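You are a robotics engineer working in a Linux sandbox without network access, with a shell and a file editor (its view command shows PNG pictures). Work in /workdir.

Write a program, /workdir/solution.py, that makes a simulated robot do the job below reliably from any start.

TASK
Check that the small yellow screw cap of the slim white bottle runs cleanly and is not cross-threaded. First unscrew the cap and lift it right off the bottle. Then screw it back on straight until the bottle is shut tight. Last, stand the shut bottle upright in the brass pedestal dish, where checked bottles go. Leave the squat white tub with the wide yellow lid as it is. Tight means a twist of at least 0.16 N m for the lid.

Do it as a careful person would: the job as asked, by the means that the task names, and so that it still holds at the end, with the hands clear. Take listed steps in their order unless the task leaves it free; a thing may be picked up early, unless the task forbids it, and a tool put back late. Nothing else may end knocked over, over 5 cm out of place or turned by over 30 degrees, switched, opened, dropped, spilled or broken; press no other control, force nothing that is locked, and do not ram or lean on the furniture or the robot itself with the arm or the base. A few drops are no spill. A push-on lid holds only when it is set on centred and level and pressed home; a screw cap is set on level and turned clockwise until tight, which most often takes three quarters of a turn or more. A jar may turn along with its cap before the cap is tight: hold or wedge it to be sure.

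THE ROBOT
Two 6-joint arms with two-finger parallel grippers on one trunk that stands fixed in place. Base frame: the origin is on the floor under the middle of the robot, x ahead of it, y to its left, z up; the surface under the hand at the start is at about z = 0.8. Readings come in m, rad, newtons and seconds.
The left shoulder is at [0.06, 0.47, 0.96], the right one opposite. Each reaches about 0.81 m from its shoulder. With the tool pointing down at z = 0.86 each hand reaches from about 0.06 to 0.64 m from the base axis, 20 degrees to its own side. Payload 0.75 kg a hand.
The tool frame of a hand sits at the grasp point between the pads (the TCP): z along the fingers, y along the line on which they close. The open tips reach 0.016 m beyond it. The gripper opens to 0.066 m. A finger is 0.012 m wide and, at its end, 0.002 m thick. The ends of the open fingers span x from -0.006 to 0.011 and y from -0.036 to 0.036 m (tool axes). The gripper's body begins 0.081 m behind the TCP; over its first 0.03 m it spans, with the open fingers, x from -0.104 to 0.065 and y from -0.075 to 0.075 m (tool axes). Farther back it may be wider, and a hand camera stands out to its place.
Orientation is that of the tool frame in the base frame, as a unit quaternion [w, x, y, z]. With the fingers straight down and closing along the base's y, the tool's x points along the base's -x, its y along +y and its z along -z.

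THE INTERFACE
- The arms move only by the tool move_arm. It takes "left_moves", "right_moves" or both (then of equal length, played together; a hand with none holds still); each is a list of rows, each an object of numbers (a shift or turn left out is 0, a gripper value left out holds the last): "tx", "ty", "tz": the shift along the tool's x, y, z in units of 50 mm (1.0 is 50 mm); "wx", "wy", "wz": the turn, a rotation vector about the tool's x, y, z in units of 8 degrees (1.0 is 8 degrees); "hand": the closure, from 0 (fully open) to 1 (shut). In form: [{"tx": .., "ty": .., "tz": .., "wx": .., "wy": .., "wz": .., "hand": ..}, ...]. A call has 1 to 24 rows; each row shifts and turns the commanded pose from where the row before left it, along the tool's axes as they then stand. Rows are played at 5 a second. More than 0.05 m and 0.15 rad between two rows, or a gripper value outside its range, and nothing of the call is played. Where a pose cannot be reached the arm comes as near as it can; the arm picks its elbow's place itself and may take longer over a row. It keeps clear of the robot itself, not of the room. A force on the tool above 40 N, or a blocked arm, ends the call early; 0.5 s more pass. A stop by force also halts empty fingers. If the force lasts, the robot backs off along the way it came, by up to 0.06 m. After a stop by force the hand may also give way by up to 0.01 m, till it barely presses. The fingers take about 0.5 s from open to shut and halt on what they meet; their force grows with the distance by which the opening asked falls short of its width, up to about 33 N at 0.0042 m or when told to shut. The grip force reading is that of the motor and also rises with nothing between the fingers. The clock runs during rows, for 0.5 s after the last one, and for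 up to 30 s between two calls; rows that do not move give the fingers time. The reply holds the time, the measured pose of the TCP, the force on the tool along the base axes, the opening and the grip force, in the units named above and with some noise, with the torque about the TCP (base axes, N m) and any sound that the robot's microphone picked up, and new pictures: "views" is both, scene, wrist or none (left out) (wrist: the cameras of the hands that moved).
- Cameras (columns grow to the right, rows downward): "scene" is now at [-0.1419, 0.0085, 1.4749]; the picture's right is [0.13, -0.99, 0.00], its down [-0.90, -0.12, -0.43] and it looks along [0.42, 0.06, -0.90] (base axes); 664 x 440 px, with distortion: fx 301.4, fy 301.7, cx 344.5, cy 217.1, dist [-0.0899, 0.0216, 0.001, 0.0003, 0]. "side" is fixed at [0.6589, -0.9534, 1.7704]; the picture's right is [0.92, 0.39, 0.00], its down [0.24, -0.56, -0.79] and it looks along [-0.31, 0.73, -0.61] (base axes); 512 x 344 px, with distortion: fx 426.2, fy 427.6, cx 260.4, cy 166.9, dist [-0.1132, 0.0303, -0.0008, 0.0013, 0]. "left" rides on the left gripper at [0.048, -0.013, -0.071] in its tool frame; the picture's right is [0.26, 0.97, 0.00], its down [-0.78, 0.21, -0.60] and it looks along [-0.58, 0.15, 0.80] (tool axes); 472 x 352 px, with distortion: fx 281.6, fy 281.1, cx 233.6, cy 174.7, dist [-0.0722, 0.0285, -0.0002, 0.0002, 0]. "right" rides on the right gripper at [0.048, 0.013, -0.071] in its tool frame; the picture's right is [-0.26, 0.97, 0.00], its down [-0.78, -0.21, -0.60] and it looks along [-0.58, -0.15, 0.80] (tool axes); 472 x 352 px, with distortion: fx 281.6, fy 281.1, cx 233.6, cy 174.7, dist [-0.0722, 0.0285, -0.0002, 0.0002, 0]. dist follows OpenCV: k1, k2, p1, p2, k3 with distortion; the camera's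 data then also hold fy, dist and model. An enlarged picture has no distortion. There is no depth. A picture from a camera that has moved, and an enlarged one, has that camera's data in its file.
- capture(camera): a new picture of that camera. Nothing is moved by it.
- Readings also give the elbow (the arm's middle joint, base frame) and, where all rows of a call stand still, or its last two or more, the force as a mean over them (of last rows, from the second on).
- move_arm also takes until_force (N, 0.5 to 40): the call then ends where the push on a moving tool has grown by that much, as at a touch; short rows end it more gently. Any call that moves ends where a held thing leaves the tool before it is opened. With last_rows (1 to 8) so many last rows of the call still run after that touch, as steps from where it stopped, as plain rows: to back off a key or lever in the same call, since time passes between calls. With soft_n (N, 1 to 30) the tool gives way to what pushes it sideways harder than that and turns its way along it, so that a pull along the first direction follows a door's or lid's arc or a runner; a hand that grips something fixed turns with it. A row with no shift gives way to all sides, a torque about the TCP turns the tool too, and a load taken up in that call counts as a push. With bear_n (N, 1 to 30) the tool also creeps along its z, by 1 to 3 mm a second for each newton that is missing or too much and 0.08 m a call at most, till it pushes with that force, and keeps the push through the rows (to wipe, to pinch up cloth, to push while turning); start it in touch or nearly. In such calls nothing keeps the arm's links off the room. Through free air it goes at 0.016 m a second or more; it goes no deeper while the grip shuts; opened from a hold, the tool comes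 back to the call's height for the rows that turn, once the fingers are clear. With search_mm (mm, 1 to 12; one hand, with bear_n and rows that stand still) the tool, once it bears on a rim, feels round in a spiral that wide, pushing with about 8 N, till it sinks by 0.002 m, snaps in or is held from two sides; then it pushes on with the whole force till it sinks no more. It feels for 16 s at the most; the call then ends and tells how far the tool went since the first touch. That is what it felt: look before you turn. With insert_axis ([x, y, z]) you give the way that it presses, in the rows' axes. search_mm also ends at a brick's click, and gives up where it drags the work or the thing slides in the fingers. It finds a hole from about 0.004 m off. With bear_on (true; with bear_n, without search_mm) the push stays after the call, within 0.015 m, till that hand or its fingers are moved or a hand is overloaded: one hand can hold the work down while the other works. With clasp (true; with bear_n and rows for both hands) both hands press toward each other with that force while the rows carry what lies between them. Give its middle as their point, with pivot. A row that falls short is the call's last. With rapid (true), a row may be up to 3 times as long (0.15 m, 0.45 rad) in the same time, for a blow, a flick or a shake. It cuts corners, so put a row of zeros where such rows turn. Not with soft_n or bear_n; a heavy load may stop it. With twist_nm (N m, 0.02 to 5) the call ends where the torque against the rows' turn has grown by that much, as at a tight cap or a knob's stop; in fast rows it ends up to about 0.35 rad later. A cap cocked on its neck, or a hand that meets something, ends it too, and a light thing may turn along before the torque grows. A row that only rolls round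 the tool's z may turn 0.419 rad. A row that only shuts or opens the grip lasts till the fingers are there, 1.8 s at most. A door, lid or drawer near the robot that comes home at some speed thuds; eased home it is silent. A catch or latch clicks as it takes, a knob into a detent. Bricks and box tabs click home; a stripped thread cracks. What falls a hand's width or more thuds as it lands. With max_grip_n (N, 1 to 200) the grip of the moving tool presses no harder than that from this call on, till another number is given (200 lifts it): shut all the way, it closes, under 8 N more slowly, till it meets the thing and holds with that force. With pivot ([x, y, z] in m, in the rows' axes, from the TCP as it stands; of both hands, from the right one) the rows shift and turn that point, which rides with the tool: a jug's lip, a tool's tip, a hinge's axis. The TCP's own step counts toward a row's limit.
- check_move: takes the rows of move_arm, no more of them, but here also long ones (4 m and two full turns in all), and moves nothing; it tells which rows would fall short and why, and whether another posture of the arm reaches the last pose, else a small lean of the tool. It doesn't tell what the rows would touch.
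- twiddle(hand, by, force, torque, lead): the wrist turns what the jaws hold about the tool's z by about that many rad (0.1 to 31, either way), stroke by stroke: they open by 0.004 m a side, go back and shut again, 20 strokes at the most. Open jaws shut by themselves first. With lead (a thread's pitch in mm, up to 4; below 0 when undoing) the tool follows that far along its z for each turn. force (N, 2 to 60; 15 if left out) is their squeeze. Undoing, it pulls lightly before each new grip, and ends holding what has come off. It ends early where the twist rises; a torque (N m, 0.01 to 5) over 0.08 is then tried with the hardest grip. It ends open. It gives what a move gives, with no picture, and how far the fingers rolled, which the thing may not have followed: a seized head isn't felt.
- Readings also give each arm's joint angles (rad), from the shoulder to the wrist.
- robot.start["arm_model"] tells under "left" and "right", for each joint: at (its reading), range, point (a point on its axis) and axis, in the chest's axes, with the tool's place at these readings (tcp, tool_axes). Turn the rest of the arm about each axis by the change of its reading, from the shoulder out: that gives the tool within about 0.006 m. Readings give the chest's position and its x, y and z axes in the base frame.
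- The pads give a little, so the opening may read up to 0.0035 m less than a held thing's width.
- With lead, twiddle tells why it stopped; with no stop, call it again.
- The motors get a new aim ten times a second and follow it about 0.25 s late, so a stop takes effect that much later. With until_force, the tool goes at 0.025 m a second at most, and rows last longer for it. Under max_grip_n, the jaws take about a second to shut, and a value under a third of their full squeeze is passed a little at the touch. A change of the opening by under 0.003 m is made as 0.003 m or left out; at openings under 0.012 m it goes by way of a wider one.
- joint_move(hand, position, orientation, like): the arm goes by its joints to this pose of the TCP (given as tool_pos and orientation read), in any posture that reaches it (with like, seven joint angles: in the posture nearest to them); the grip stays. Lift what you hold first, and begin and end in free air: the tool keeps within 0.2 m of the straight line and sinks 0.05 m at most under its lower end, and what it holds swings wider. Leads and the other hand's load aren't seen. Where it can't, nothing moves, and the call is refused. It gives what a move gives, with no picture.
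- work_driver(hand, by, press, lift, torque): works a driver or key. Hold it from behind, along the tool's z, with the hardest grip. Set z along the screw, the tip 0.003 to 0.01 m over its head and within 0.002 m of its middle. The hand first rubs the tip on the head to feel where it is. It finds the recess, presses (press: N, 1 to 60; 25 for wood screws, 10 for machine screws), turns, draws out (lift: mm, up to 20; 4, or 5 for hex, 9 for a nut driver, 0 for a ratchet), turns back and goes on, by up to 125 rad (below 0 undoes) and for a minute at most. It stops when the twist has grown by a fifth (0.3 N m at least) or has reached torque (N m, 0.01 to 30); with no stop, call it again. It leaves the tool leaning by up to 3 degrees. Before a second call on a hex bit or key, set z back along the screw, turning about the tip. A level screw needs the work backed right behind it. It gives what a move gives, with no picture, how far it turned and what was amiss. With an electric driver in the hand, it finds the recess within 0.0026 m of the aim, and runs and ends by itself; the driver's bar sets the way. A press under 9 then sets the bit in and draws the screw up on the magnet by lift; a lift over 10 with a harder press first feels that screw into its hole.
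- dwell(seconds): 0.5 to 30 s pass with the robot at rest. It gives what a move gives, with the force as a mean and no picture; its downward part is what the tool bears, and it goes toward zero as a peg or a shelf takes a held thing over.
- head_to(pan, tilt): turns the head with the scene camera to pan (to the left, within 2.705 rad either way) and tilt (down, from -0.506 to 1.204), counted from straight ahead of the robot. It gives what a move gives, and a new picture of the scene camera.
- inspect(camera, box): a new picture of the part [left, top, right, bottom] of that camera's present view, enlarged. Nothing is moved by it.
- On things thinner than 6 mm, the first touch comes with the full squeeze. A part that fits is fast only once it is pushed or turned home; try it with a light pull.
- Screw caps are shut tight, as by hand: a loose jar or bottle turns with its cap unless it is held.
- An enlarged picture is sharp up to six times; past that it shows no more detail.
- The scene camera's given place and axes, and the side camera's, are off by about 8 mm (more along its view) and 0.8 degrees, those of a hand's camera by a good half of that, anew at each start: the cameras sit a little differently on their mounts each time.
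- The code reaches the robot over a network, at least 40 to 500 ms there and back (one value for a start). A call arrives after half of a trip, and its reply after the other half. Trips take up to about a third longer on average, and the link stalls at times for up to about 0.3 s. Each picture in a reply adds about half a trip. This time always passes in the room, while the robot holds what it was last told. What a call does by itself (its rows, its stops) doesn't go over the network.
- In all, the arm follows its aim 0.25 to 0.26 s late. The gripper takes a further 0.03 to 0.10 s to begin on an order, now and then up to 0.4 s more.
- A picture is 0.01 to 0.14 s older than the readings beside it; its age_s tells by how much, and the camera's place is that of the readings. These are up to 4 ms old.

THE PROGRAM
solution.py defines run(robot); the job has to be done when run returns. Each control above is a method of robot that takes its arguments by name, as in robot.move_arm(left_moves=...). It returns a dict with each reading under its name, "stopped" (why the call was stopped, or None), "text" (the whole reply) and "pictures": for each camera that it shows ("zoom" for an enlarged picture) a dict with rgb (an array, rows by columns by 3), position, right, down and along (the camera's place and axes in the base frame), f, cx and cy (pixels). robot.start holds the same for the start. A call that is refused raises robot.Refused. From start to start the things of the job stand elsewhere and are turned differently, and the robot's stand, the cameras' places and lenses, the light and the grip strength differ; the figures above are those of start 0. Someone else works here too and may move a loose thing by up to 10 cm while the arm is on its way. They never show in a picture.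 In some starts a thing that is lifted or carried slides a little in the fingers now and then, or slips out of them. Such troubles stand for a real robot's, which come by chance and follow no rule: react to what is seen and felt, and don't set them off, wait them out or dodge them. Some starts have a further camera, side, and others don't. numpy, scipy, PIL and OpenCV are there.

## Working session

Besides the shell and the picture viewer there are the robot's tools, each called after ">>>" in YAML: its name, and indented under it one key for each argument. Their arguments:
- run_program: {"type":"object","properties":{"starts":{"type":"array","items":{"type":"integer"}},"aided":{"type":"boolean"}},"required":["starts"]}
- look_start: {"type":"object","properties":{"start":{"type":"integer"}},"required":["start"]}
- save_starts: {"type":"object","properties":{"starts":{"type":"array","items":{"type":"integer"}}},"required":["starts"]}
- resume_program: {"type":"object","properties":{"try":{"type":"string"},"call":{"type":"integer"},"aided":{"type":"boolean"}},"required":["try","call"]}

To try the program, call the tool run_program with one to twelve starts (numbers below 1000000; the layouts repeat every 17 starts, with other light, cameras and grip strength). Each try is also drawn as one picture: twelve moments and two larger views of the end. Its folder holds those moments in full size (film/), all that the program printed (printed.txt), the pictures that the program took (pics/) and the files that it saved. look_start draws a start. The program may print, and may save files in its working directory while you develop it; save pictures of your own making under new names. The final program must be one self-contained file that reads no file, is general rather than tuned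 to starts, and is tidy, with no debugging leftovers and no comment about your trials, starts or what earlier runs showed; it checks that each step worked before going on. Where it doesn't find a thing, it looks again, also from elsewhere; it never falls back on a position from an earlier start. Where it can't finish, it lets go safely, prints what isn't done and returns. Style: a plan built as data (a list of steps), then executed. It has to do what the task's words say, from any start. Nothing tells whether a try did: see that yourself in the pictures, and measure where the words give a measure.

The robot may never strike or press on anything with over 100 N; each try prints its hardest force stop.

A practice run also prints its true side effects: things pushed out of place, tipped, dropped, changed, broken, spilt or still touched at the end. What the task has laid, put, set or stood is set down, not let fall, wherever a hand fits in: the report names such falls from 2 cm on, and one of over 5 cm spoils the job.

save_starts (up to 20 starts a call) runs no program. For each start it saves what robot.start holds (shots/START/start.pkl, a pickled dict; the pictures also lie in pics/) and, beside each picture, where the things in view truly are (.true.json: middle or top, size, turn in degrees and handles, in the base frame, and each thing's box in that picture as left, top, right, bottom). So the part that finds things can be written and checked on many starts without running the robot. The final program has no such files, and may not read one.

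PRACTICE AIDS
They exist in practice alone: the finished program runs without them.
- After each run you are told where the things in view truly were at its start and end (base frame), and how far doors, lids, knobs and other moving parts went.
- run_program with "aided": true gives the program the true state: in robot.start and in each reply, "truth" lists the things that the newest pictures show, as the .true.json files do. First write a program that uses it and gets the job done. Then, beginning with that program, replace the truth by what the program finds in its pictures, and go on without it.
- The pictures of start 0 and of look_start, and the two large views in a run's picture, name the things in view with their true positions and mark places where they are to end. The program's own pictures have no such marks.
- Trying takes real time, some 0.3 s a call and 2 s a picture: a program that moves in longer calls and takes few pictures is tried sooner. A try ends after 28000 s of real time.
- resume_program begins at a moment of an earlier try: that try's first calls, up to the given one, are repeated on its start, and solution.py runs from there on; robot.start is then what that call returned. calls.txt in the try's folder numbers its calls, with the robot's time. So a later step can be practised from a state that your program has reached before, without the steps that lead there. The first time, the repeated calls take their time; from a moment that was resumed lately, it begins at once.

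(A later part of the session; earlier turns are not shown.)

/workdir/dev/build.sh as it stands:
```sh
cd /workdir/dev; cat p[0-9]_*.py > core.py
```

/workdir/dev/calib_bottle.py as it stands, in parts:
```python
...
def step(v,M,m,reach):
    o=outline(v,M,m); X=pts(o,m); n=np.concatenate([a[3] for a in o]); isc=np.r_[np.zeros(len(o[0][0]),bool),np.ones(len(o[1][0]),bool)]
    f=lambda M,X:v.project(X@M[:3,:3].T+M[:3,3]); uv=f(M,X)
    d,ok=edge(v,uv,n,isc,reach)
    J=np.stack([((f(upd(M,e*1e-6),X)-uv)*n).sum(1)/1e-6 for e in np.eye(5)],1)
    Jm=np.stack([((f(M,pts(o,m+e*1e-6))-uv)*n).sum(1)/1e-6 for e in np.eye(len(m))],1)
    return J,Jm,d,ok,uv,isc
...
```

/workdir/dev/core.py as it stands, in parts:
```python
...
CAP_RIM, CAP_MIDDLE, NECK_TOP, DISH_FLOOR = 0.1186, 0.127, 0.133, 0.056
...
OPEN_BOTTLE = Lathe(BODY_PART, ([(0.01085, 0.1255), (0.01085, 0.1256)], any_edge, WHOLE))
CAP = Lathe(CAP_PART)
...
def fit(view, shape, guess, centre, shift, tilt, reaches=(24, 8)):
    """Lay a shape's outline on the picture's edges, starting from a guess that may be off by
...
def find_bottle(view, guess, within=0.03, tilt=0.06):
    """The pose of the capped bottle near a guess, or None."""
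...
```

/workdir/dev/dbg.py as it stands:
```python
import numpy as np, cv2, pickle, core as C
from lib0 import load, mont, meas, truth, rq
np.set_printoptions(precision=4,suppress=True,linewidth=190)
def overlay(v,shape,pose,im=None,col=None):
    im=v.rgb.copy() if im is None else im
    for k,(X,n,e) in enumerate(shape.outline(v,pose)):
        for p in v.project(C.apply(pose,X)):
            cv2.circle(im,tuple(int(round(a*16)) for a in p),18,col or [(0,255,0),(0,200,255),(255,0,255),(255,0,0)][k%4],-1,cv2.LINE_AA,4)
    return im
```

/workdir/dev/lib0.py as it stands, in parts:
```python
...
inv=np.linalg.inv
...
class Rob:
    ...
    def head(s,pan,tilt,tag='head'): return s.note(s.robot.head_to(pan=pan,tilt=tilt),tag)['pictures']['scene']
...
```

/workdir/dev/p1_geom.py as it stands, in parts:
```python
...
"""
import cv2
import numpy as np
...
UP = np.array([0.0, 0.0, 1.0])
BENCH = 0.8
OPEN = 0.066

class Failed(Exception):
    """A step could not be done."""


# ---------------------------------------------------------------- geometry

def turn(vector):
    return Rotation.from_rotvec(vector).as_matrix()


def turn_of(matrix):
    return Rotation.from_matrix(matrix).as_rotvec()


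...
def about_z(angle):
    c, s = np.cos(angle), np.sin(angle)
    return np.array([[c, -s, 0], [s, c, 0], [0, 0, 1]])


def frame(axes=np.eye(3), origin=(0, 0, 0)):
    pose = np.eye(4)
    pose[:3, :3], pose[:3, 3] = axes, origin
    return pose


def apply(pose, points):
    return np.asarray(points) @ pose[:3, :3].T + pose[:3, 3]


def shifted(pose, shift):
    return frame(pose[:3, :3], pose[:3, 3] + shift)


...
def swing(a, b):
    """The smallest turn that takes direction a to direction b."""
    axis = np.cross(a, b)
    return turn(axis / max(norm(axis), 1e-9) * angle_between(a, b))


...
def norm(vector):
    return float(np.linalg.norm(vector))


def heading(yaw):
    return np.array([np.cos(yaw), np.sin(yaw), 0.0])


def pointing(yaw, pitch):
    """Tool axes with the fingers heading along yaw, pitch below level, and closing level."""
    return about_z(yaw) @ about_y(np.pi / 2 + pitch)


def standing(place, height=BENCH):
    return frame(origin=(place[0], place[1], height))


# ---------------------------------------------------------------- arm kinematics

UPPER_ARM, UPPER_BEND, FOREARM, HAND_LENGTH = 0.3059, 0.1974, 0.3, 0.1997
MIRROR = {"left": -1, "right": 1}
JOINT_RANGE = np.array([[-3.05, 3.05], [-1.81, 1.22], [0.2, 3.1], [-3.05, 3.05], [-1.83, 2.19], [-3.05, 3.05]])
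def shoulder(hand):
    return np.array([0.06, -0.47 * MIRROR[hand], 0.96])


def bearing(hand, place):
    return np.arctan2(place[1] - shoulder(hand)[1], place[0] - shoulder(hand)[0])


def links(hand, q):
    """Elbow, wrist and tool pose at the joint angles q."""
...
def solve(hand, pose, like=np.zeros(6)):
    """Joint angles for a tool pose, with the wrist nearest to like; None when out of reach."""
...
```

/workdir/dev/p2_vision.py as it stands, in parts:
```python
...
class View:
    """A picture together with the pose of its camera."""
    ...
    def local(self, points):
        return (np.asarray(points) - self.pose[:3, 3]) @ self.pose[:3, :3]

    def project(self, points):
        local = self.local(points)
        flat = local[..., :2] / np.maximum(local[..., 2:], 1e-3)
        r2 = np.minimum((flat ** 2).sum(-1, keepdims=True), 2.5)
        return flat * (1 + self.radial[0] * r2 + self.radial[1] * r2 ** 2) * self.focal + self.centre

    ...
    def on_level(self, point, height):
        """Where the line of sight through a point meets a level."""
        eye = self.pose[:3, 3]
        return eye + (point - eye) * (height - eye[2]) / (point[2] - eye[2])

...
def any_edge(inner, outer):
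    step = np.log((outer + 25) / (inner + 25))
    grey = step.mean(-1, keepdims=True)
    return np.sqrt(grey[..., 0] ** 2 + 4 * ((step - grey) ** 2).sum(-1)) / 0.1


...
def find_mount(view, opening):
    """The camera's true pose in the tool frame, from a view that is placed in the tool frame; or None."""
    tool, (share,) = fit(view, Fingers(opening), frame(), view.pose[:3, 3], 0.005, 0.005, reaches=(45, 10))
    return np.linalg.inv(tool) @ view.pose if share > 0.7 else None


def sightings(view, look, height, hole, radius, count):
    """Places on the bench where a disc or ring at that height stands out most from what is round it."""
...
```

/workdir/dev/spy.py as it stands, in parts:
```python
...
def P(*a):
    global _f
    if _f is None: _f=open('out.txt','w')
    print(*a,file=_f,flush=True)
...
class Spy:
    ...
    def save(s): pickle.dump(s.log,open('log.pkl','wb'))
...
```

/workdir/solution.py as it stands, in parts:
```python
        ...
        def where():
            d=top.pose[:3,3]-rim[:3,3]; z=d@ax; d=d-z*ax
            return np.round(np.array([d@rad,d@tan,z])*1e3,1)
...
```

```bash
cd /workdir/dev; python3 - <<'EOF'
s=open('p1_geom.py').read()
s=s.replace('''class Failed(Exception):
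    """A step could not be done."""
''','''class Failed(Exception):
    """A step could not be done."""


class Changed(Failed):
    """Things are not where they were thought to be; the step may be begun again."""
''')
s=s.replace('''def standing(place, height=BENCH):
    return frame(origin=(place[0], place[1], height))
''','''def standing(place, height=BENCH):
    return frame(origin=(place[0], place[1], height))


def miss(pose, goal):
    """The distance between two poses, with a turn counted as the arc that it gives at 5 cm."""
    return max(norm(pose[:3, 3] - goal[:3, 3]), 0.05 * norm(turn_of(pose[:3, :3].T @ goal[:3, :3])))
''')
s+='''

def stance(hand, foot, back, height, pitch, skew=np.eye(3)):
    """The tool pose that faces an upright thing from the shoulder's side, back from it and height above its foot.

    skew turns the tool as it is read into the tool as it truly is.  Unless they point down, the fingers
    are kept in the plane of the arm, so that the forearm need not roll.
    """
    yaw = bearing(hand, foot)
    if pitch < 1.3:
        fingers = about_z(-yaw) @ skew.T @ pointing(yaw, pitch)[:, 2]
        yaw -= np.arctan2(fingers[1], fingers[0])
    return frame(skew.T @ pointing(yaw, pitch), foot - back * heading(yaw) + height * UP)


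def arc(hand, start, goal, share):
    """The pose part of the way from start to goal, on a path that swings round the shoulder."""
    angles = [bearing(hand, pose[:3, 3]) for pose in (start, goal)]
    first, last = (np.linalg.inv(frame(about_z(angle), shoulder(hand))) @ pose for angle, pose in zip(angles, (start, goal)))
    between = frame(first[:3, :3] @ turn(share * turn_of(first[:3, :3].T @ last[:3, :3])),
                    first[:3, 3] + share * (last[:3, 3] - first[:3, 3]))
    return frame(about_z(angles[0] + share * (angles[1] - angles[0])), shoulder(hand)) @ between
'''
open('p1_geom.py','w').write(s)
EOF
cat > p3_arm.py <<'EOF'


# ---------------------------------------------------------------- the robot

class Rig:
    """The robot's controls and its latest readings."""

    def __init__(self, robot):
        self.robot = robot
        self.readings = robot.start

    def call(self, control, **arguments):
        try:
            reply = getattr(self.robot, control)(**arguments)
        except self.robot.Refused as refusal:
            raise Failed(f"the robot refused {control}: {refusal}") from refusal
        if "left_tool_pos" in reply:
            self.readings = reply
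        return reply

    def enlarge(self, camera, wide, point, half):
        """An enlarged view of what lies within half of a point of the wide view."""
        extent = wide.size / 2 * np.clip(2 * half * wide.focal[1] / wide.local(point)[2] / wide.size[1], 0.1, 1)
        middle = np.clip(wide.project(point), extent, wide.size - extent)
        box = [int(round(edge)) for edge in (*(middle - extent), *(middle + extent))]
        return View(self.call("inspect", camera=camera, box=box)["pictures"]["zoom"], wide.pose)


class Arm:
    """One arm.  Its poses are those of the readings; aim is the pose that it was last told to take."""

    def __init__(self, rig, hand):
        self.rig, self.hand = rig, hand
        self.aim = self.pose
        self.lens = View(rig.readings["pictures"][hand])
        self.mount = np.linalg.inv(self.pose) @ self.lens.pose
        self.skew = np.eye(3)
        self.parked = False

    def reading(self, name):
        return np.array(self.rig.readings[f"{self.hand}_{name}"])

    @property
    def pose(self):
        return frame(Rotation.from_quat(np.roll(self.reading("orientation"), -1)).as_matrix(), self.reading("tool_pos"))

    @property
    def true_pose(self):
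        return frame(self.skew @ self.pose[:3, :3], self.pose[:3, 3])

    @property
    def joints(self):
        return solve(self.hand, self.pose, np.delete(self.reading("joint angles"), 2))

    @property
    def width(self):
        return float(self.reading("gripper_width"))

    @property
    def twist(self):
        """How hard the hand is turning clockwise, as seen from behind it."""
        return -float(self.reading("moment") @ self.pose[:3, 2])

    def play(self, rows, **options):
        self.parked = False
        for first in range(0, len(rows), 24):
            reply = self.rig.call("move_arm", **{f"{self.hand}_moves": rows[first:first + 24]}, **options)
            if reply["stopped"] or "out of reach" in reply["text"]:
                self.aim = self.pose
                raise Failed(f"the {self.hand} arm was {reply['stopped'] or 'out of reach'}")

    def move(self, goal, stride=0.02, rest=0):
        """Shift the aim to goal in even rows, then stand still for rest rows."""
        start, self.aim = self.aim, goal
        count = int(max(norm(goal[:3, 3] - start[:3, 3]) / stride, miss(frame(start[:3, :3]), frame(goal[:3, :3])) / 0.006)) + 1
        path = [arc(self.hand, start, goal, k / count) for k in range(count + 1)]
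        steps = [np.linalg.inv(before) @ after for before, after in zip(path, path[1:])]
        rows = [np.append(step[:3, 3] / 0.05, turn_of(step[:3, :3]) / np.radians(8)).tolist() for step in steps]
        self.play([dict(zip(("tx", "ty", "tz", "wx", "wy", "wz"), row)) for row in rows] + [{}] * rest)

    def grip(self, width, force=200):
        self.play([{"hand": 1 - width / OPEN}], max_grip_n=force)

    def park(self):
        """Go up and out of the head camera's way, pointing down."""
        if self.parked:
            return
        rise = 1.03 - self.pose[2, 3]
        if rise > 0:
            inward = -heading(bearing(self.hand, self.pose[:3, 3])) * max(span(self.hand, self.pose) - 0.45, 0) / 2
            self.move(shifted(self.aim, rise * UP + inward))
        goal = frame(pointing(0, np.pi / 2), shoulder(self.hand) + (0.24, -0.03 * MIRROR[self.hand], 0.14))
        reply = self.rig.call("joint_move", hand=self.hand, position=goal[:3, 3].tolist(),
                              orientation=np.roll(Rotation.from_matrix(goal[:3, :3]).as_quat(), 1).tolist(),
                              like=np.insert(solve(self.hand, goal), 2, 0).tolist())
        self.aim, self.skew, self.parked = (self.pose if reply["stopped"] else goal), np.eye(3), not reply["stopped"]
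        if reply["stopped"]:
            raise Failed(f"the {self.hand} arm was {reply['stopped']}")

    def slack(self, q):
        """How far friction and weight leave each joint beyond its aim, after it rose and after it fell."""
        elbow, _, pose = links(self.hand, q)
        outward = heading(MIRROR[self.hand] * q[0])
        load = pose[:3, 3] - 0.15 * pose[:3, 2]
        levers = [abs((load - joint) @ outward) for joint in (shoulder(self.hand), elbow)]
        return (np.array([-2, 2.5, 1, -2, -2, -3]) / 1000,
                np.array([2, 3 + 75 * levers[0], 48 * levers[1], 2, 3, 3]) / 1000)

    def aim_for(self, goal):
        """The aim that should bring the joints to rest at goal."""
        q = self.joints
        wanted = solve(self.hand, goal, q)
        if wanted is None:
            raise Changed(f"the {self.hand} hand cannot reach its place")
        low, high = self.slack(wanted)
        lag, way = q - solve(self.hand, self.aim, q), wanted - q
        near = np.abs(way) < 0.03
        low, high = np.where(near, np.minimum(lag, low), low), np.where(near, np.maximum(lag, high), high)
        idle = np.abs(way) < np.array([0.8, 0.8, 1, 2.5, 1.5, 6]) / 1000
        return links(self.hand, wanted - np.where(idle, lag, np.where(way > 0, low, high)))[2]

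    def resting(self, share=0.5):
        """The aim that leaves the joints where they are: ready to sink at share 0, ready to rise at share 1."""
        q = self.joints
        low, high = self.slack(q)
        return links(self.hand, q - low - (high - low) * np.array([0.5, share, 0.5, 0.5, 0.5, 0.5]))[2]

    def reach(self, goal, within=0.004, stride=0.02, tries=4):
        """Bring the reading of the tool to goal in spite of the joints' friction."""
        for _ in range(tries):
            self.move(self.aim_for(goal), stride, rest=3)
            if miss(self.pose, goal) < within:
                break

    def look(self, point, half):
        """An enlarged view round a point from the hand's camera."""
        self.lens.pose = self.true_pose @ self.mount
        return self.rig.enlarge(self.hand, self.lens, point, half)

    def plumb(self, seen, height):
        """Learn the hand's skew from a thing that is known to stand upright; gives the place of its foot."""
        spin, tool = swing(seen[:3, 2], UP), self.pose[:3, 3]
        self.skew = spin @ self.skew
        return tool + spin @ (apply(seen, height * UP) - tool) - height * UP

    def calibrate(self):
        """Find how the camera truly sits on the hand, from its view of the fingertips."""
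        mounts = []
        for width in (0.03, 0.048, OPEN):
            self.grip(width)
            self.lens.pose = self.mount
            mounts.append(find_mount(self.rig.enlarge(self.hand, self.lens, 0.005 * UP, 0.045), self.width))
        mounts = [mount for mount in mounts if mount is not None]
        if not mounts:
            raise Failed(f"the {self.hand} camera does not show its fingers")
        self.mount = min(mounts, key=lambda mount: sum(miss(mount, other) for other in mounts))


def span(hand, pose):
    """How far the wrist is from the shoulder."""
    return norm(pose[:3, 3] - HAND_LENGTH * pose[:3, 2] - shoulder(hand))


Thing = namedtuple("Thing", "name patch find face half radius height")
THE_BOTTLE = Thing("bottle", (yellow, 0.128, 0, 0.014), find_bottle, 0.11, 0.1, 0.024, 0.136)
THE_DISH = Thing("dish", (brass, 0.072, 0, 0.06), find_dish, 0.07, 0.11, 0.066, 0.079)
THE_TUB = Thing("tub", (yellow, 0.051, 0.026, 0.036), find_tub, 0.05, 0.08, 0.036, 0.053)
THINGS = (THE_BOTTLE, THE_DISH, THE_TUB)


class Head:
    """The scene camera, and where the things stand on the bench as far as it has seen."""

    GAZES = ((0.0, 0.9), (0.45, 0.9), (-0.45, 0.9), (0.0, 0.7), (0.0, 1.1))

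    def __init__(self, rig):
        self.rig = rig
        self.picture = self.wide = None
        self.offset = np.zeros(3)
        self.places = {}

    def gaze(self, pan, tilt):
        self.picture = self.rig.call("head_to", pan=pan, tilt=tilt)["pictures"]["scene"]
        self.correct(np.zeros(3))

    def correct(self, shift):
        """Allow for the camera showing everything off by shift."""
        self.offset = self.offset + shift
        self.places = {thing: place + shift for thing, place in self.places.items()}
        self.wide = View(self.picture, shifted(View(self.picture).pose, self.offset))

    def see(self, thing, foot):
        """The pose of a thing whose foot is about there, taking the height of the foot as known; or None."""
        view = self.rig.enlarge("scene", self.wide, foot + thing.height / 2 * UP, thing.half)
        seen = thing.find(view, frame(origin=foot))
        if seen is None:
            return None
        face = apply(seen, thing.face * UP)
        return shifted(seen, view.on_level(face, face[2] + foot[2] - seen[2, 3]) - face)

    def spot(self, thing):
        """Look for a thing where it last stood, then wherever something looks like it; tells whether it was seen."""
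        seen = self.see(thing, self.places[thing]) if thing in self.places else None
        if seen is None:
            self.picture = self.rig.call("capture", camera="scene")["pictures"]["scene"]
            self.correct(np.zeros(3))
            for place in sightings(self.wide, *thing.patch, count=4):
                seen = self.see(thing, place)
                if seen is not None:
                    break
        if seen is not None:
            self.places[thing] = seen[:3, 3]
        return seen is not None

    def survey(self, things=THINGS):
        """Find things, turning the head about for those that are not seen at once."""
        for gaze in self.GAZES:
            self.gaze(*gaze)
            things = [thing for thing in things if not self.spot(thing)]
            if not things:
                return
        raise Failed("not found on the bench: " + ", ".join(thing.name for thing in things))

    def moved(self, things):
        """Look again at things that may be hidden; tells whether one of them is seen to have moved."""
        before = dict(self.places)
        return any([self.spot(thing) and norm(self.places[thing] - before[thing]) > 0.012 for thing in things])
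EOF
sed -i 's/^import cv2$/from collections import namedtuple\n\nimport cv2/' p1_geom.py
cat > p4_plan.py <<'EOF'


# ---------------------------------------------------------------- choosing hands and places

GRIP_HEIGHT, CAP_GRIP, CAP_LOOK = 0.064, 0.133, 0.215
HOLD_PITCH, CARRY_PITCHES, DOWN = np.radians(15), np.radians([30, 45, 60]), np.pi / 2
HAND_BALLS = np.array([(x, side * y, z, radius) for side in (1, -1) for x, y, z, radius in (
    (0.004, 0.035, 0.005, 0.012), (0, 0.045, -0.03, 0.019), (0, 0.052, -0.065, 0.025), (0, 0.05, -0.097, 0.028),
    (0.042, 0.008, -0.088, 0.026), (-0.075, 0, -0.115, 0.038), (0, 0, -0.15, 0.04), (0, 0, -0.2, 0.045))])
MOVING_COST = 3.0


def approach(pitch):
    """The stops on the way to a grip on the bottle's side, each as (back, height, pitch)."""
    return [(0.14 * np.cos(pitch), 0.17, min(pitch + np.radians(30), np.radians(60))),
            (0.01 + 0.07 * np.cos(pitch), 0.085 + 0.03 * np.sin(pitch), pitch),
            (0.045, GRIP_HEIGHT, pitch), (0.003, GRIP_HEIGHT, pitch)]


def delivery(pitch):
    """The stops of setting the bottle down and drawing back, each as (back, height, pitch)."""
    return [(0, GRIP_HEIGHT + 0.045, pitch), (0, GRIP_HEIGHT, pitch),
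            (0.04 * np.cos(pitch), GRIP_HEIGHT + 0.04 * np.sin(pitch), pitch)]


def squeeze(room, least, ample):
    """A cost that is nothing with ample room, 2 at the least room, and endless below that."""
    return np.inf if room < least else 2 * max((ample - room) / (ample - least), 0) ** 2


def awkwardness(hand, foot, stops, obstacles):
    """How near these stops come to the ends of the arm's reach and to the obstacles."""
    poses = [stance(hand, foot, *stop) for stop in stops]
    spans = [span(hand, pose) for pose in poses]
    ahead = min((pose[:3, 3] - HAND_LENGTH * pose[:3, 2] - shoulder(hand)) @ heading(bearing(hand, foot)) for pose in poses)
    cost = squeeze(-max(spans), -0.588, -0.555) + squeeze(min(spans), 0.14, 0.22) + squeeze(ahead, 0.06, 0.12)
    balls = np.concatenate([apply(pose, HAND_BALLS[:, :3]) for pose in poses])
    for thing, place in obstacles.items():
        beside = np.maximum(np.hypot(*(balls - place)[:, :2].T) - thing.radius, 0)
        above = np.maximum(balls[:, 2] - BENCH - thing.height, 0)
        cost += squeeze((np.hypot(beside, above) - np.tile(HAND_BALLS[:, 3], len(poses))).min(), 0.004, 0.03)
    return cost


def best_roles(foot, obstacles):
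    """(cost, holding hand, cap hand) for working the cap where the bottle stands."""
    return min((awkwardness(holder, foot, approach(HOLD_PITCH), obstacles)
                + awkwardness(capper, foot, [(0, CAP_LOOK, DOWN)], {})
                + squeeze(abs(bearing(holder, foot) - bearing(capper, foot)), 1.2, 1.5), holder, capper)
               for holder, capper in (HANDS, HANDS[::-1]))


def best_carrier(foot, target, obstacles):
    """(cost, hand, pitch) for taking the bottle from foot to target."""
    return min((awkwardness(hand, foot, approach(pitch), obstacles)
                + awkwardness(hand, target, delivery(pitch), obstacles), hand, pitch)
               for hand in HANDS for pitch in CARRY_PITCHES)


def better_place(foot, obstacles, cost_at):
    """A free place to move the bottle to for the sake of cost_at(place), or None if it had best stay.

    Only the strip of the bench that the things themselves stand on is taken to be free.
    """
    depths = [place[0] for place in (foot, *obstacles.values())]
    best, least = None, cost_at(foot)
    for x in np.arange(min(depths), np.median(depths) + 0.011, 0.02):
        for y in np.arange(-0.35, 0.36, 0.02):
            place = np.array([x, y, BENCH])
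            cost = MOVING_COST + 2 * norm(place - foot) + sum(
                squeeze(norm(place - other) - thing.radius, 0.05, 0.09) for thing, other in obstacles.items())
            if cost < least:
                cost += cost_at(place)
            if cost < least:
                cost += best_carrier(foot, place, obstacles)[0]
            if cost < least:
                best, least = place, cost
    if least == np.inf:
        raise Failed("there is no place where the hands can get at the bottle")
    return best
EOF
sh build.sh
cat > /tmp/f.py <<'EOF'
import sys,json,time; sys.path.insert(0,'/workdir/dev')
from dbg import *
for s in range(17):
    T=json.load(open(f'/workdir/shots/{s}/pics/000_scene.true.json'))['things']
    g=lambda k:np.r_[[t for t in T if k in t['name'] and 'centre' in t][0]['centre'][:2],.8]
    b,d,t=g('bottle'),g('dish'),g('jar'); ob={C.THE_DISH:d,C.THE_TUB:t}; tgt=d+[0,0,.056]; t0=time.time()
    cost=lambda p:C.best_roles(p,ob)[0]+min(C.best_carrier(p,tgt,ob)[0],4)
    p=C.better_place(b,ob,cost); w=b if p is None else p
    f=lambda c:(round(float(c[0]),2),c[1],c[2] if isinstance(c[2],str) else round(np.degrees(c[2])))
    print(s,b[:2],f(C.best_roles(b,ob)),'->',p,p is not None and f(C.best_carrier(b,p,ob)),f(C.best_roles(w,ob)),f(C.best_carrier(w,tgt,ob)),round(time.time()-t0,1))
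EOF
python3 /tmp/f.py
```

```text
0 [0.286 0.172] (0.0, 'right', 'left') -> None False (0.0, 'right', 'left') (0.79, 'left', 60) 0.0
1 [0.438 0.106] (1.47, 'right', 'left') -> None False (1.47, 'right', 'left') (0.47, 'left', 60) 0.0Traceback (most recent call last):
  File "/tmp/f.py", line 8, in <module>
    p=C.better_place(b,ob,cost); w=b if p is None else p
  File "/workdir/dev/core.py", line 796, in better_place
    raise Failed("there is no place where the hands can get at the bottle")
core.Failed: there is no place where the hands can get at the bottle
```

```bash
cd /workdir/dev; cat >> p2_vision.py <<'EOF'


def bench_front(view, x):
    """How near to the robot the bench top reaches, coming from x: the first edge that runs right across."""
    xs = np.arange(x - 0.025, 0.1, -0.004)
    grid = np.stack(np.meshgrid(xs, np.arange(-0.3, 0.3, 0.01), [BENCH]), -1)[:, :, 0]
    colours = view.colours(view.project(grid))
    steps = np.median(any_edge(colours[:, :-5], colours[:, 5:]), 0)
    return xs[2 + np.argmax(steps > 2)]
EOF
sh build.sh; cat > /tmp/g.py <<'EOF'
import sys,json,time; sys.path.insert(0,'/workdir/dev')
from dbg import *
for s in range(57):
    st=pickle.load(open(f'/workdir/shots/{s}/start.pkl','rb')); v=C.View(st['pictures']['scene'])
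    T=json.load(open(f'/workdir/shots/{s%17}/pics/000_scene.true.json'))['things']
    g=lambda k:np.r_[[t for t in T if k in t['name'] and 'centre' in t][0]['centre'][:2],.8]
    b,d,t=g('bottle'),g('dish'),g('jar'); x=min(b[0],d[0],t[0])
    p=C.sightings(v,*C.THE_TUB.patch,1)[0]; v.pose[:3,3]+=t-p
    print(s,round(t[0]-C.bench_front(v,x),3),end=' | ')
EOF
python3 /tmp/g.py
```

```text
0 0.113 | 1 0.114 | 2 0.153 | 3 0.112 | 4 0.118 | 5 0.122 | 6 0.118 | 7 0.116 | 8 0.12 | 9 0.113 | 10 0.111 | 11 0.109 | 12 0.121 | 13 0.119 | 14 0.121 | 15 0.151 | 16 0.125 | 17 0.113 | 18 0.114 | 19 0.141 | 20 0.112 | 21 0.118 | 22 0.11 | 23 0.122 | 24 0.12 | 25 0.116 | 26 0.117 | 27 0.107 | 28 0.121 | 29 0.125 | 30 0.111 | 31 0.117 | 32 0.151 | 33 0.121 | 34 0.121 | 35 0.118 | 36 0.157 | 37 0.12 | 38 0.114 | 39 0.114 | 40 0.114 | 41 0.112 | 42 0.12 | 43 0.117 | 44 0.115 | 45 0.105 | 46 0.121 | 47 0.115 | 48 0.113 | 49 0.151 | 50 0.121 | 51 0.117 | 52 0.118 | 53 0.149 | 54 0.112 | 55 0.114 | 56 0.11 | 
```

```bash
cd /workdir/dev; python3 - <<'EOF'
s=open('p4_plan.py').read()
a=s.index("def delivery"); b=s.index("def squeeze")
s=s[:a]+'''def delivery(pitch, foot):
    """The stops of lifting or lowering the bottle and of drawing back from it, each as (back, height, pitch)."""
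    return [(0, GRIP_HEIGHT + CRUISE - foot[2], pitch), (0, GRIP_HEIGHT, pitch),
            (0.04 * np.cos(pitch), GRIP_HEIGHT + 0.04 * np.sin(pitch), pitch)]


'''+s[b:]
s=s.replace("approach(pitch), obstacles)\n                + awkwardness(hand, target, delivery(pitch), obstacles)","approach(pitch) + delivery(pitch, foot), obstacles)\n                + awkwardness(hand, target, delivery(pitch, target), obstacles)")
s=s.replace("MOVING_COST = 3.0","CRUISE = BENCH + 0.1\nMOVING_COST = 2.0")
s=s.replace("def better_place(foot, obstacles, cost_at):","def better_place(foot, obstacles, front, cost_at):")
s=s.replace("Only the strip of the bench that the things themselves stand on is taken to be free.","Only the strip between the bench's front edge and the things themselves is taken to be free.")
s=s.replace("    depths = [place[0] for place in (foot, *obstacles.values())]\n","    depth = np.median([place[0] for place in (foot, *obstacles.values())])\n")
s=s.replace("np.arange(min(depths), np.median(depths) + 0.011, 0.02)","np.arange(front + 0.055, max(depth + 0.01, front + 0.1), 0.02)")
open('p4_plan.py','w').write(s)
EOF
cat > p5_job.py <<'EOF'


# ---------------------------------------------------------------- the job

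ROLL_END, LEAD = 2.8, 0.003 / (2 * np.pi)
SNUG, TIGHT = 0.13, 0.29
PROBES = [(0, 0)] * 2 + [(radius * np.cos(angle), radius * np.sin(angle)) for radius, count in ((0.0008, 5), (0.0017, 9))
                         for angle in np.arange(count) * 4 * np.pi / count]


class Job:
    """The steps of the job and what they hand on to each other."""

    def __init__(self, robot):
        self.rig = Rig(robot)
        self.head = Head(self.rig)
        self.arms = {hand: Arm(self.rig, hand) for hand in HANDS}
        self.holder = self.capper = None
        self.foot = None
        self.shut_height = None

    @property
    def bottle(self):
        return self.head.places[THE_BOTTLE]

    @property
    def dish(self):
        return self.head.places[THE_DISH] + DISH_FLOOR * UP

    @property
    def obstacles(self):
        return {thing: self.head.places[thing] for thing in (THE_DISH, THE_TUB)}

    def get_ready(self):
        for arm in self.arms.values():
            arm.move(shifted(arm.aim, max(1.1 - arm.aim[2, 3], 0) * UP))
        for arm in self.arms.values():
            arm.park()
            arm.calibrate()

    # -- handling the bottle

    def grasp(self, arm, pitch):
        """Take the bottle by its side, looking at it afresh from each stop on the way in."""
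        foot = self.bottle
        *looks, last = approach(pitch)
        for stop, (half, within, tilt) in zip(looks, ((0.13, 0.04, 0.06), (0.085, 0.01, 0.025), (0.085, 0.005, 0.015))):
            arm.reach(stance(arm.hand, foot, *stop, arm.skew))
            first = stop is looks[0]
            if first and self.head.moved(THINGS):
                raise Changed("something on the bench has been moved")
            seen = find_bottle(arm.look(foot + 0.07 * UP, half), frame(origin=foot), within, tilt)
            if seen is not None and norm(seen[:3, 3] - foot) < within * 1.5 + 0.012:
                foot = arm.plumb(seen, GRIP_HEIGHT)
            elif first or self.head.moved([THE_BOTTLE]):
                raise Changed("the bottle is not where it stood")
            self.head.correct((foot - self.bottle) * (1, 1, 0))
        arm.reach(stance(arm.hand, foot, *last, arm.skew), within=0.002, stride=0.01)
        arm.grip(0, force=8)
        arm.move(arm.resting(0.15))
        arm.grip(0)
        if not 0.042 < arm.width < 0.051:
            raise Changed("the fingers did not close on the bottle")
        self.holder, self.foot = arm, foot

    def release(self, arm):
        """Open a hand, draw it back from what it held and park it."""
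        arm.move(arm.resting())
        arm.grip(OPEN)
        arm.reach(shifted(arm.pose, -0.045 * arm.true_pose[:3, 2]), stride=0.01, tries=1)
        arm.park()
        self.holder = None if arm is self.holder else self.holder

    def carry_to(self, place, **options):
        """Move the held bottle's foot to a place, turning it with the arm."""
        arm = self.holder
        spin = about_z(bearing(arm.hand, place) - bearing(arm.hand, self.foot))
        self.hold = frame(spin, place) @ frame(origin=-self.foot) @ self.hold
        self.foot = place
        arm.reach(self.hold, **options)
        if arm.width < 0.04:
            raise Failed("the bottle has slipped out of the hand")

    def touch_down(self, floor):
        """Lower the held bottle in small steps until something bears it."""
        arm = self.holder
        self.carry_to(np.append(self.foot[:2], floor + 0.012), within=0.003, stride=0.01, tries=1)
        start, lags = arm.pose, []
        while len(lags) < 2 or lags[-1] < min(lags) + 0.005:
            if len(lags) == 14:
                raise Failed("nothing bears the bottle where it should stand")
            arm.move(shifted(arm.aim, -0.003 * UP), rest=2)
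            lags.append(arm.pose[2, 3] - arm.aim[2, 3])
        sunk = (arm.pose[2, 3] - self.hold[2, 3]) * UP
        self.foot, self.hold = self.foot + sunk, shifted(self.hold, sunk)
        arm.move(arm.resting(0.15))

    def off_centre(self, height):
        """How far the held bottle is from the middle of the dish, given the height of its foot."""
        self.head.spot(THE_DISH)
        seen = self.head.see(THE_BOTTLE, np.append(self.foot[:2], height))
        if seen is None:
            return None
        self.head.correct((self.foot - seen[:3, 3]) * (1, 1, 0))
        return (self.dish - self.foot) * (1, 1, 0)

    def pick_up(self, target):
        cost, hand, pitch = best_carrier(self.bottle, target, self.obstacles)
        self.grasp(self.arms[hand], pitch)
        self.hold, self.sag = self.holder.pose, self.foot[2] - BENCH
        self.carry_to(np.append(self.foot[:2], CRUISE + self.sag), stride=0.012)

    def make_room(self, cost_at):
        """Survey the bench, and stand the bottle elsewhere if that makes what comes next much easier."""
        self.head.survey()
        front = bench_front(self.head.wide, min(place[0] for place in self.head.places.values()))
        place = better_place(self.bottle, self.obstacles, front, cost_at)
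        if place is not None:
            self.pick_up(place)
            self.carry_to(np.append(place[:2], CRUISE + self.sag))
            self.touch_down(BENCH + self.sag)
            self.head.places[THE_BOTTLE] = place
            self.release(self.holder)
            self.head.survey()

    def hold_bottle(self):
        self.make_room(lambda place: best_roles(place, self.obstacles)[0]
                       + min(best_carrier(place, self.dish, self.obstacles)[0], MOVING_COST + 2))
        cost, holder, capper = best_roles(self.bottle, self.obstacles)
        if cost == np.inf:
            raise Changed("the hands cannot both get at the bottle")
        self.capper = self.arms[capper]
        self.grasp(self.arms[holder], HOLD_PITCH)

    def stand_in_dish(self):
        self.make_room(lambda place: best_carrier(place, self.dish, self.obstacles)[0])
        self.pick_up(self.dish)
        self.head.spot(THE_DISH)
        for height in (CRUISE, CRUISE, BENCH + DISH_FLOOR + 0.02):
            self.carry_to(np.append(self.dish[:2], height + self.sag), within=0.002)
            self.off_centre(height)
        for _ in range(3):
            self.carry_to(np.append(self.dish[:2], self.dish[2] + 0.02 + self.sag), within=0.002)
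            self.touch_down(self.dish[2] + self.sag)
            off = self.off_centre(self.dish[2])
            if off is None or norm(off) < 0.004:
                break
        self.release(self.holder)
        self.head.spot(THE_DISH)
        seen = self.head.see(THE_BOTTLE, self.dish)
        if seen is None or norm(seen[:3, 3] - self.dish) > 0.015:
            raise Failed("the bottle is not seen standing in the dish")

    # -- handling the cap

    def above(self, height, roll):
        """The cap hand's pose on the bottle's axis."""
        return stance(self.capper.hand, self.axis, 0, height, DOWN, self.capper.skew) @ frame(about_z(roll))

    def roll_to(self, roll):
        arm = self.capper
        half = (roll - self.roll) / 2
        for _ in range(2):
            arm.move(arm.aim @ frame(about_z(half)))

    @property
    def roll(self):
        """How far the cap hand's wrist is turned clockwise from its middle."""
        return self.capper.joints[5] * MIRROR[self.capper.hand]

    def take_cap(self, roll, heights):
        """Line the cap hand up with the bottle, looking from each height on the way down, and grip the cap."""
        arm = self.capper
        self.roll_to(roll)
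        for height in heights:
            arm.reach(self.above(height, roll), within=0.0015, stride=0.01, tries=2)
            seen = find_bottle(arm.look(self.axis + 0.1 * UP, 0.03 + (height - 0.09) / 2), frame(origin=self.axis),
                               0.03, 0.05)
            if seen is None:
                raise Failed("the cap hand does not see the bottle")
            self.axis = arm.plumb(seen, CAP_MIDDLE)
        arm.reach(self.above(CAP_GRIP, roll), within=0.0008, stride=0.006)
        arm.move(arm.resting())
        arm.grip(0)
        if not 0.024 < arm.width < 0.03:
            raise Failed("the fingers did not close on the cap")

    def regrip(self, roll):
        self.capper.move(self.capper.resting())
        self.capper.grip(0.042)
        self.take_cap(roll, [CAP_GRIP + 0.004])

    def spin(self, angle, share=0.5, rise=0.0):
        """Turn the cap clockwise by an angle, following its thread and leaning up or down by share and rise."""
        arm = self.capper
        arm.move(shifted(arm.resting(share) @ frame(about_z(angle)), (rise - LEAD * angle) * UP))

    def unscrew(self):
        arm = self.capper
        self.axis = np.append(self.bottle[:2], BENCH)
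        arm.grip(0.046)
        arm.move(shifted(self.above(CAP_LOOK + 0.04, 0), -0.06 * heading(bearing(arm.hand, self.axis))), stride=0.03)
        self.take_cap(ROLL_END, [CAP_LOOK, 0.165, 0.145])
        self.shut_height, cap_height = self.axis[2], self.axis[2] - arm.pose[2, 3]
        for _ in range(6):
            self.spin(-0.5)
        for _ in range(4):
            self.regrip(ROLL_END)
            start = arm.pose[2, 3] - self.holder.pose[2, 3]
            while self.roll > 0.2 - ROLL_END:
                self.spin(-min(0.5, self.roll + ROLL_END), share=1, rise=0.0015)
            if arm.pose[2, 3] - self.holder.pose[2, 3] - start > 0.006:
                return
        raise Failed("the cap does not come loose")

    def sight_neck(self):
        """The cap hand's pose that would set the cap's rim on the middle of the neck."""
        arm = self.capper
        tool = arm.true_pose
        view = arm.look((tool[:3, 3] + self.axis + 0.115 * UP) / 2, 0.055)
        guess = frame(swing(UP, -tool[:3, 2]), tool[:3, 3] + CAP_GRIP * tool[:3, 2])
        cap, (cap_share,) = fit(view, CAP, guess, apply(guess, CAP.middle), 0.003, (0.03, 0.03, 1e-4))
        bottle, (body, mouth) = fit(view, OPEN_BOTTLE, frame(origin=self.axis), self.axis + NECK_TOP * UP, 0.003,
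                                    (0.015, 0.015, 1e-4))
        if arm.width < 0.02 or cap_share < 0.4:
            raise Failed("the cap is no longer in the hand")
        if body < 0.35 or mouth < 0.35:
            raise Failed("the open neck is not to be seen")
        self.axis = apply(bottle, NECK_TOP * UP) - NECK_TOP * UP
        return shifted(arm.pose, apply(bottle, NECK_TOP * UP) - apply(cap, CAP_RIM * UP))

    def lift_cap(self):
        arm = self.capper
        self.axis[2] = self.shut_height
        for height in (0.155, 0.2):
            arm.reach(frame(arm.pose[:3, :3], np.append(arm.pose[:2, 3], self.axis[2] + height)), stride=0.005, tries=1)
        self.on_neck = self.sight_neck()
        if arm.pose[2, 3] - self.on_neck[2, 3] < 0.03:
            raise Failed("the cap is not clear of the bottle")

    def probe(self, goal):
        """Lower the cap gently through goal; tells whether it went over the neck or stopped on its rim."""
        arm = self.capper
        arm.move(arm.aim_for(shifted(goal, 0.015 * UP)))
        arm.move(arm.aim_for(shifted(goal, 0.009 * UP)), rest=2)
        lag = arm.pose[:3, 3] - arm.aim[:3, 3]
        for height in (0.006, 0.0035, 0.0015, -0.0045):
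            arm.move(frame(arm.aim[:3, :3], goal[:3, 3] + height * UP - lag), rest=3)
            lag = (lag + arm.pose[:3, 3] - arm.aim[:3, 3]) / 2
        return arm.pose[2, 3] < goal[2, 3] - 0.0025

    def seat_cap(self):
        arm = self.capper
        arm.reach(shifted(self.on_neck, 0.02 * UP), within=0.002, stride=0.01, tries=2)
        self.on_neck = self.sight_neck()
        if not any(self.probe(shifted(self.on_neck, (*offset, 0))) for offset in PROBES):
            raise Failed("the cap does not go over the neck")
        for _ in range(8):
            before = arm.pose[2, 3]
            arm.move(shifted(arm.resting(0), -0.004 * UP), rest=2)
            if before - arm.pose[2, 3] < 0.0005:
                break
        if self.on_neck[2, 3] - arm.pose[2, 3] < 0.008:
            raise Failed("the cap does not go down to its thread")

    def tighten(self):
        arm = self.capper
        turned = firm = 0
        while firm < 2:
            if turned > 20:
                raise Failed("the cap turns but does not get tight")
            if self.roll > ROLL_END - 0.05:
                self.regrip(-ROLL_END / 2)
            before = self.roll
            self.spin(0.15 if arm.twist < SNUG else 0.06, share=0, rise=-0.002)
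            turned += self.roll - before
            firm = firm + 1 if arm.twist > TIGHT else 0
        if turned < 2.5 or self.on_neck[2, 3] - arm.pose[2, 3] < NECK_TOP - CAP_RIM - 0.0025:
            raise Failed("the cap binds before it is down")

    def clear_hands(self):
        self.release(self.capper)
        self.release(self.holder)

    def back_off(self):
        for arm in self.arms.values():
            if not arm.parked:
                self.release(arm)


Step = namedtuple("Step", "name action tries")
PLAN = [
    Step("get the hands and their cameras ready", Job.get_ready, 1),
    Step("take hold of the bottle", Job.hold_bottle, 5),
    Step("unscrew the cap", Job.unscrew, 1),
    Step("lift the cap right off", Job.lift_cap, 1),
    Step("set the cap back on straight", Job.seat_cap, 1),
    Step("screw the cap tight", Job.tighten, 1),
    Step("let go of the cap and the bottle", Job.clear_hands, 1),
    Step("stand the bottle in the dish", Job.stand_in_dish, 5),
]


def carry_out(job, step):
    for tries_left in reversed(range(step.tries)):
        try:
            return step.action(job)
        except Changed as change:
            if not tries_left:
                raise
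            print(f"{change}; trying again to {step.name}")
            job.back_off()


def run(robot):
    job = Job(robot)
    for index, step in enumerate(PLAN):
        try:
            carry_out(job, step)
        except Failed as failure:
            print(f"Stopped: {failure}. Not done: " + "; ".join(step.name for step in PLAN[index:]) + ".")
            return
    print("Done: the cap was off, is back on tight, and the bottle stands in the dish.")
EOF
sh build.sh
cat > devrun.py <<'EOF'
"""dev only: runs core with tracing"""
import core as C, numpy as np, functools, traceback
from spy import *
def mm(v): return np.round(np.array(v)*1e3,1)
def install(S):
    def wrap(owner,name,after=None,before=None):
        f=getattr(owner,name)
        @functools.wraps(f)
        def g(*a,**k):
            if before: before(*a,**k)
            r=f(*a,**k)
            if after: after(r,*a,**k)
            return r
        setattr(owner,name,g); return g
    def afit(r,view,shape,guess,*a,**k):
        nm=[n for n in('BOTTLE','OPEN_BOTTLE','CAP','DISH','TUB') if getattr(C,n) is shape]
        S.log[-1].setdefault('fits',[]).append((nm and nm[0],view.pose.copy(),guess,r[0],r[1]))
        if nm: P('      fit',len(S.log),S.log[-1]['kw'].get('camera'),nm[0],'d',mm(C.apply(r[0],shape.middle)-C.apply(guess,shape.middle)),'at',mm(r[0][:3,3]),'tilt',np.round(np.degrees(r[0][:2,2]),1),np.round(r[1],2))
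    wrap(C,'fit',afit)
    wrap(C,'find_mount',lambda r,v,w:P('  mount',None if r is None else mm((r-v.pose)[:3,3])))
    wrap(C,'better_place',lambda r,*a:P('  place',r,'front',a[2]))
    wrap(C.Arm,'reach',lambda r,arm,goal,*a,**k:S.st(arm,'  reach '+str(mm(arm.pose[:3,3]-goal[:3,3]))))
    wrap(C.Arm,'grip',lambda r,arm,w,*a,**k:S.st(arm,'  grip') if w==0 else None)
    wrap(C.Arm,'plumb',lambda r,arm,*a:P('  plumb',mm(r),'skew',np.round(np.degrees(C.turn_of(arm.skew)),1)))
    wrap(C.Head,'spot',lambda r,h,t:P('  spot',t.name,r,h.places.get(t),'offset',mm(h.offset)))
    wrap(C.Job,'grasp',before=lambda j,arm,p:P('GRASP',arm.hand,round(np.degrees(p))))
    wrap(C.Job,'spin',lambda r,j,*a,**k:S.st(j.capper,'    spin'))
    wrap(C.Job,'probe',lambda r,j,g:S.st(j.capper,f'  probe {r} {mm(j.capper.pose[:3,3]-g[:3,3])}'))
    wrap(C.Job,'sight_neck',lambda r,j:P('  neck',mm(r[:3,3])))
    wrap(C.Job,'touch_down',lambda r,j,f:S.st(j.holder,f'  touch {mm(j.foot[2]-f)}'))
    wrap(C.Job,'off_centre',lambda r,j,h:P('  off',None if r is None else mm(r),'true',S.T.get('dish') and mm(np.array(S.T['dish']['centre'])-S.T['bottle']['centre'])))
    wrap(C.Job,'release',lambda r,j,arm:S.st(arm,'  released'))
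    wrap(C,'carry_out',before=lambda j,s:P('STEP',len(S.log),s.name,S.last['time']))
def run(robot):
    S=Spy(robot); install(S)
    C.print=lambda *a:(P('PRINT',*a),print(*a))
    try: C.run(S)
    except Exception: P(traceback.format_exc()); raise
    finally: S.save()
EOF
cat > ../solution.py <<'EOF'
import sys; sys.path.insert(0,'/workdir/dev')
from devrun import run
EOF
sed -i 's/p=C.better_place(b,ob,cost)/p=C.better_place(b,ob,t[0]-(.15 if s in(2,15) else .115),cost)/' /tmp/f.py; python3 /tmp/f.py
```

```text
0 [0.286 0.172] (0.0, 'right', 'left') -> None False (0.0, 'right', 'left') (0.79, 'left', 60) 0.0
1 [0.438 0.106] (1.47, 'right', 'left') -> None False (1.47, 'right', 'left') (0.47, 'left', 60) 0.0
2 [ 0.506 -0.161] (inf, 'left', 'right') -> [ 0.32 -0.19  0.8 ] (0.0, 'right', 60) (0.0, 'left', 'right') (0.14, 'left', 30) 0.2
3 [ 0.443 -0.145] (0.12, 'left', 'right') -> None False (0.12, 'left', 'right') (0.29, 'left', 30) 0.0
4 [ 0.323 -0.201] (0.29, 'left', 'right') -> None False (0.29, 'left', 'right') (0.16, 'left', 30) 0.0
5 [ 0.339 -0.235] (inf, 'left', 'right') -> [0.32 0.09 0.8 ] (0.0, 'right', 60) (0.1, 'right', 'left') (0.14, 'left', 30) 0.4Traceback (most recent call last):
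  File "/tmp/f.py", line 8, in <module>
    p=C.better_place(b,ob,t[0]-(.15 if s in(2,15) else .115),cost); w=b if p is None else p
  File "/workdir/dev/core.py", line 806, in better_place
    raise Failed("there is no place where the hands can get at the bottle")
core.Failed: there is no place where the hands can get at the bottle
```

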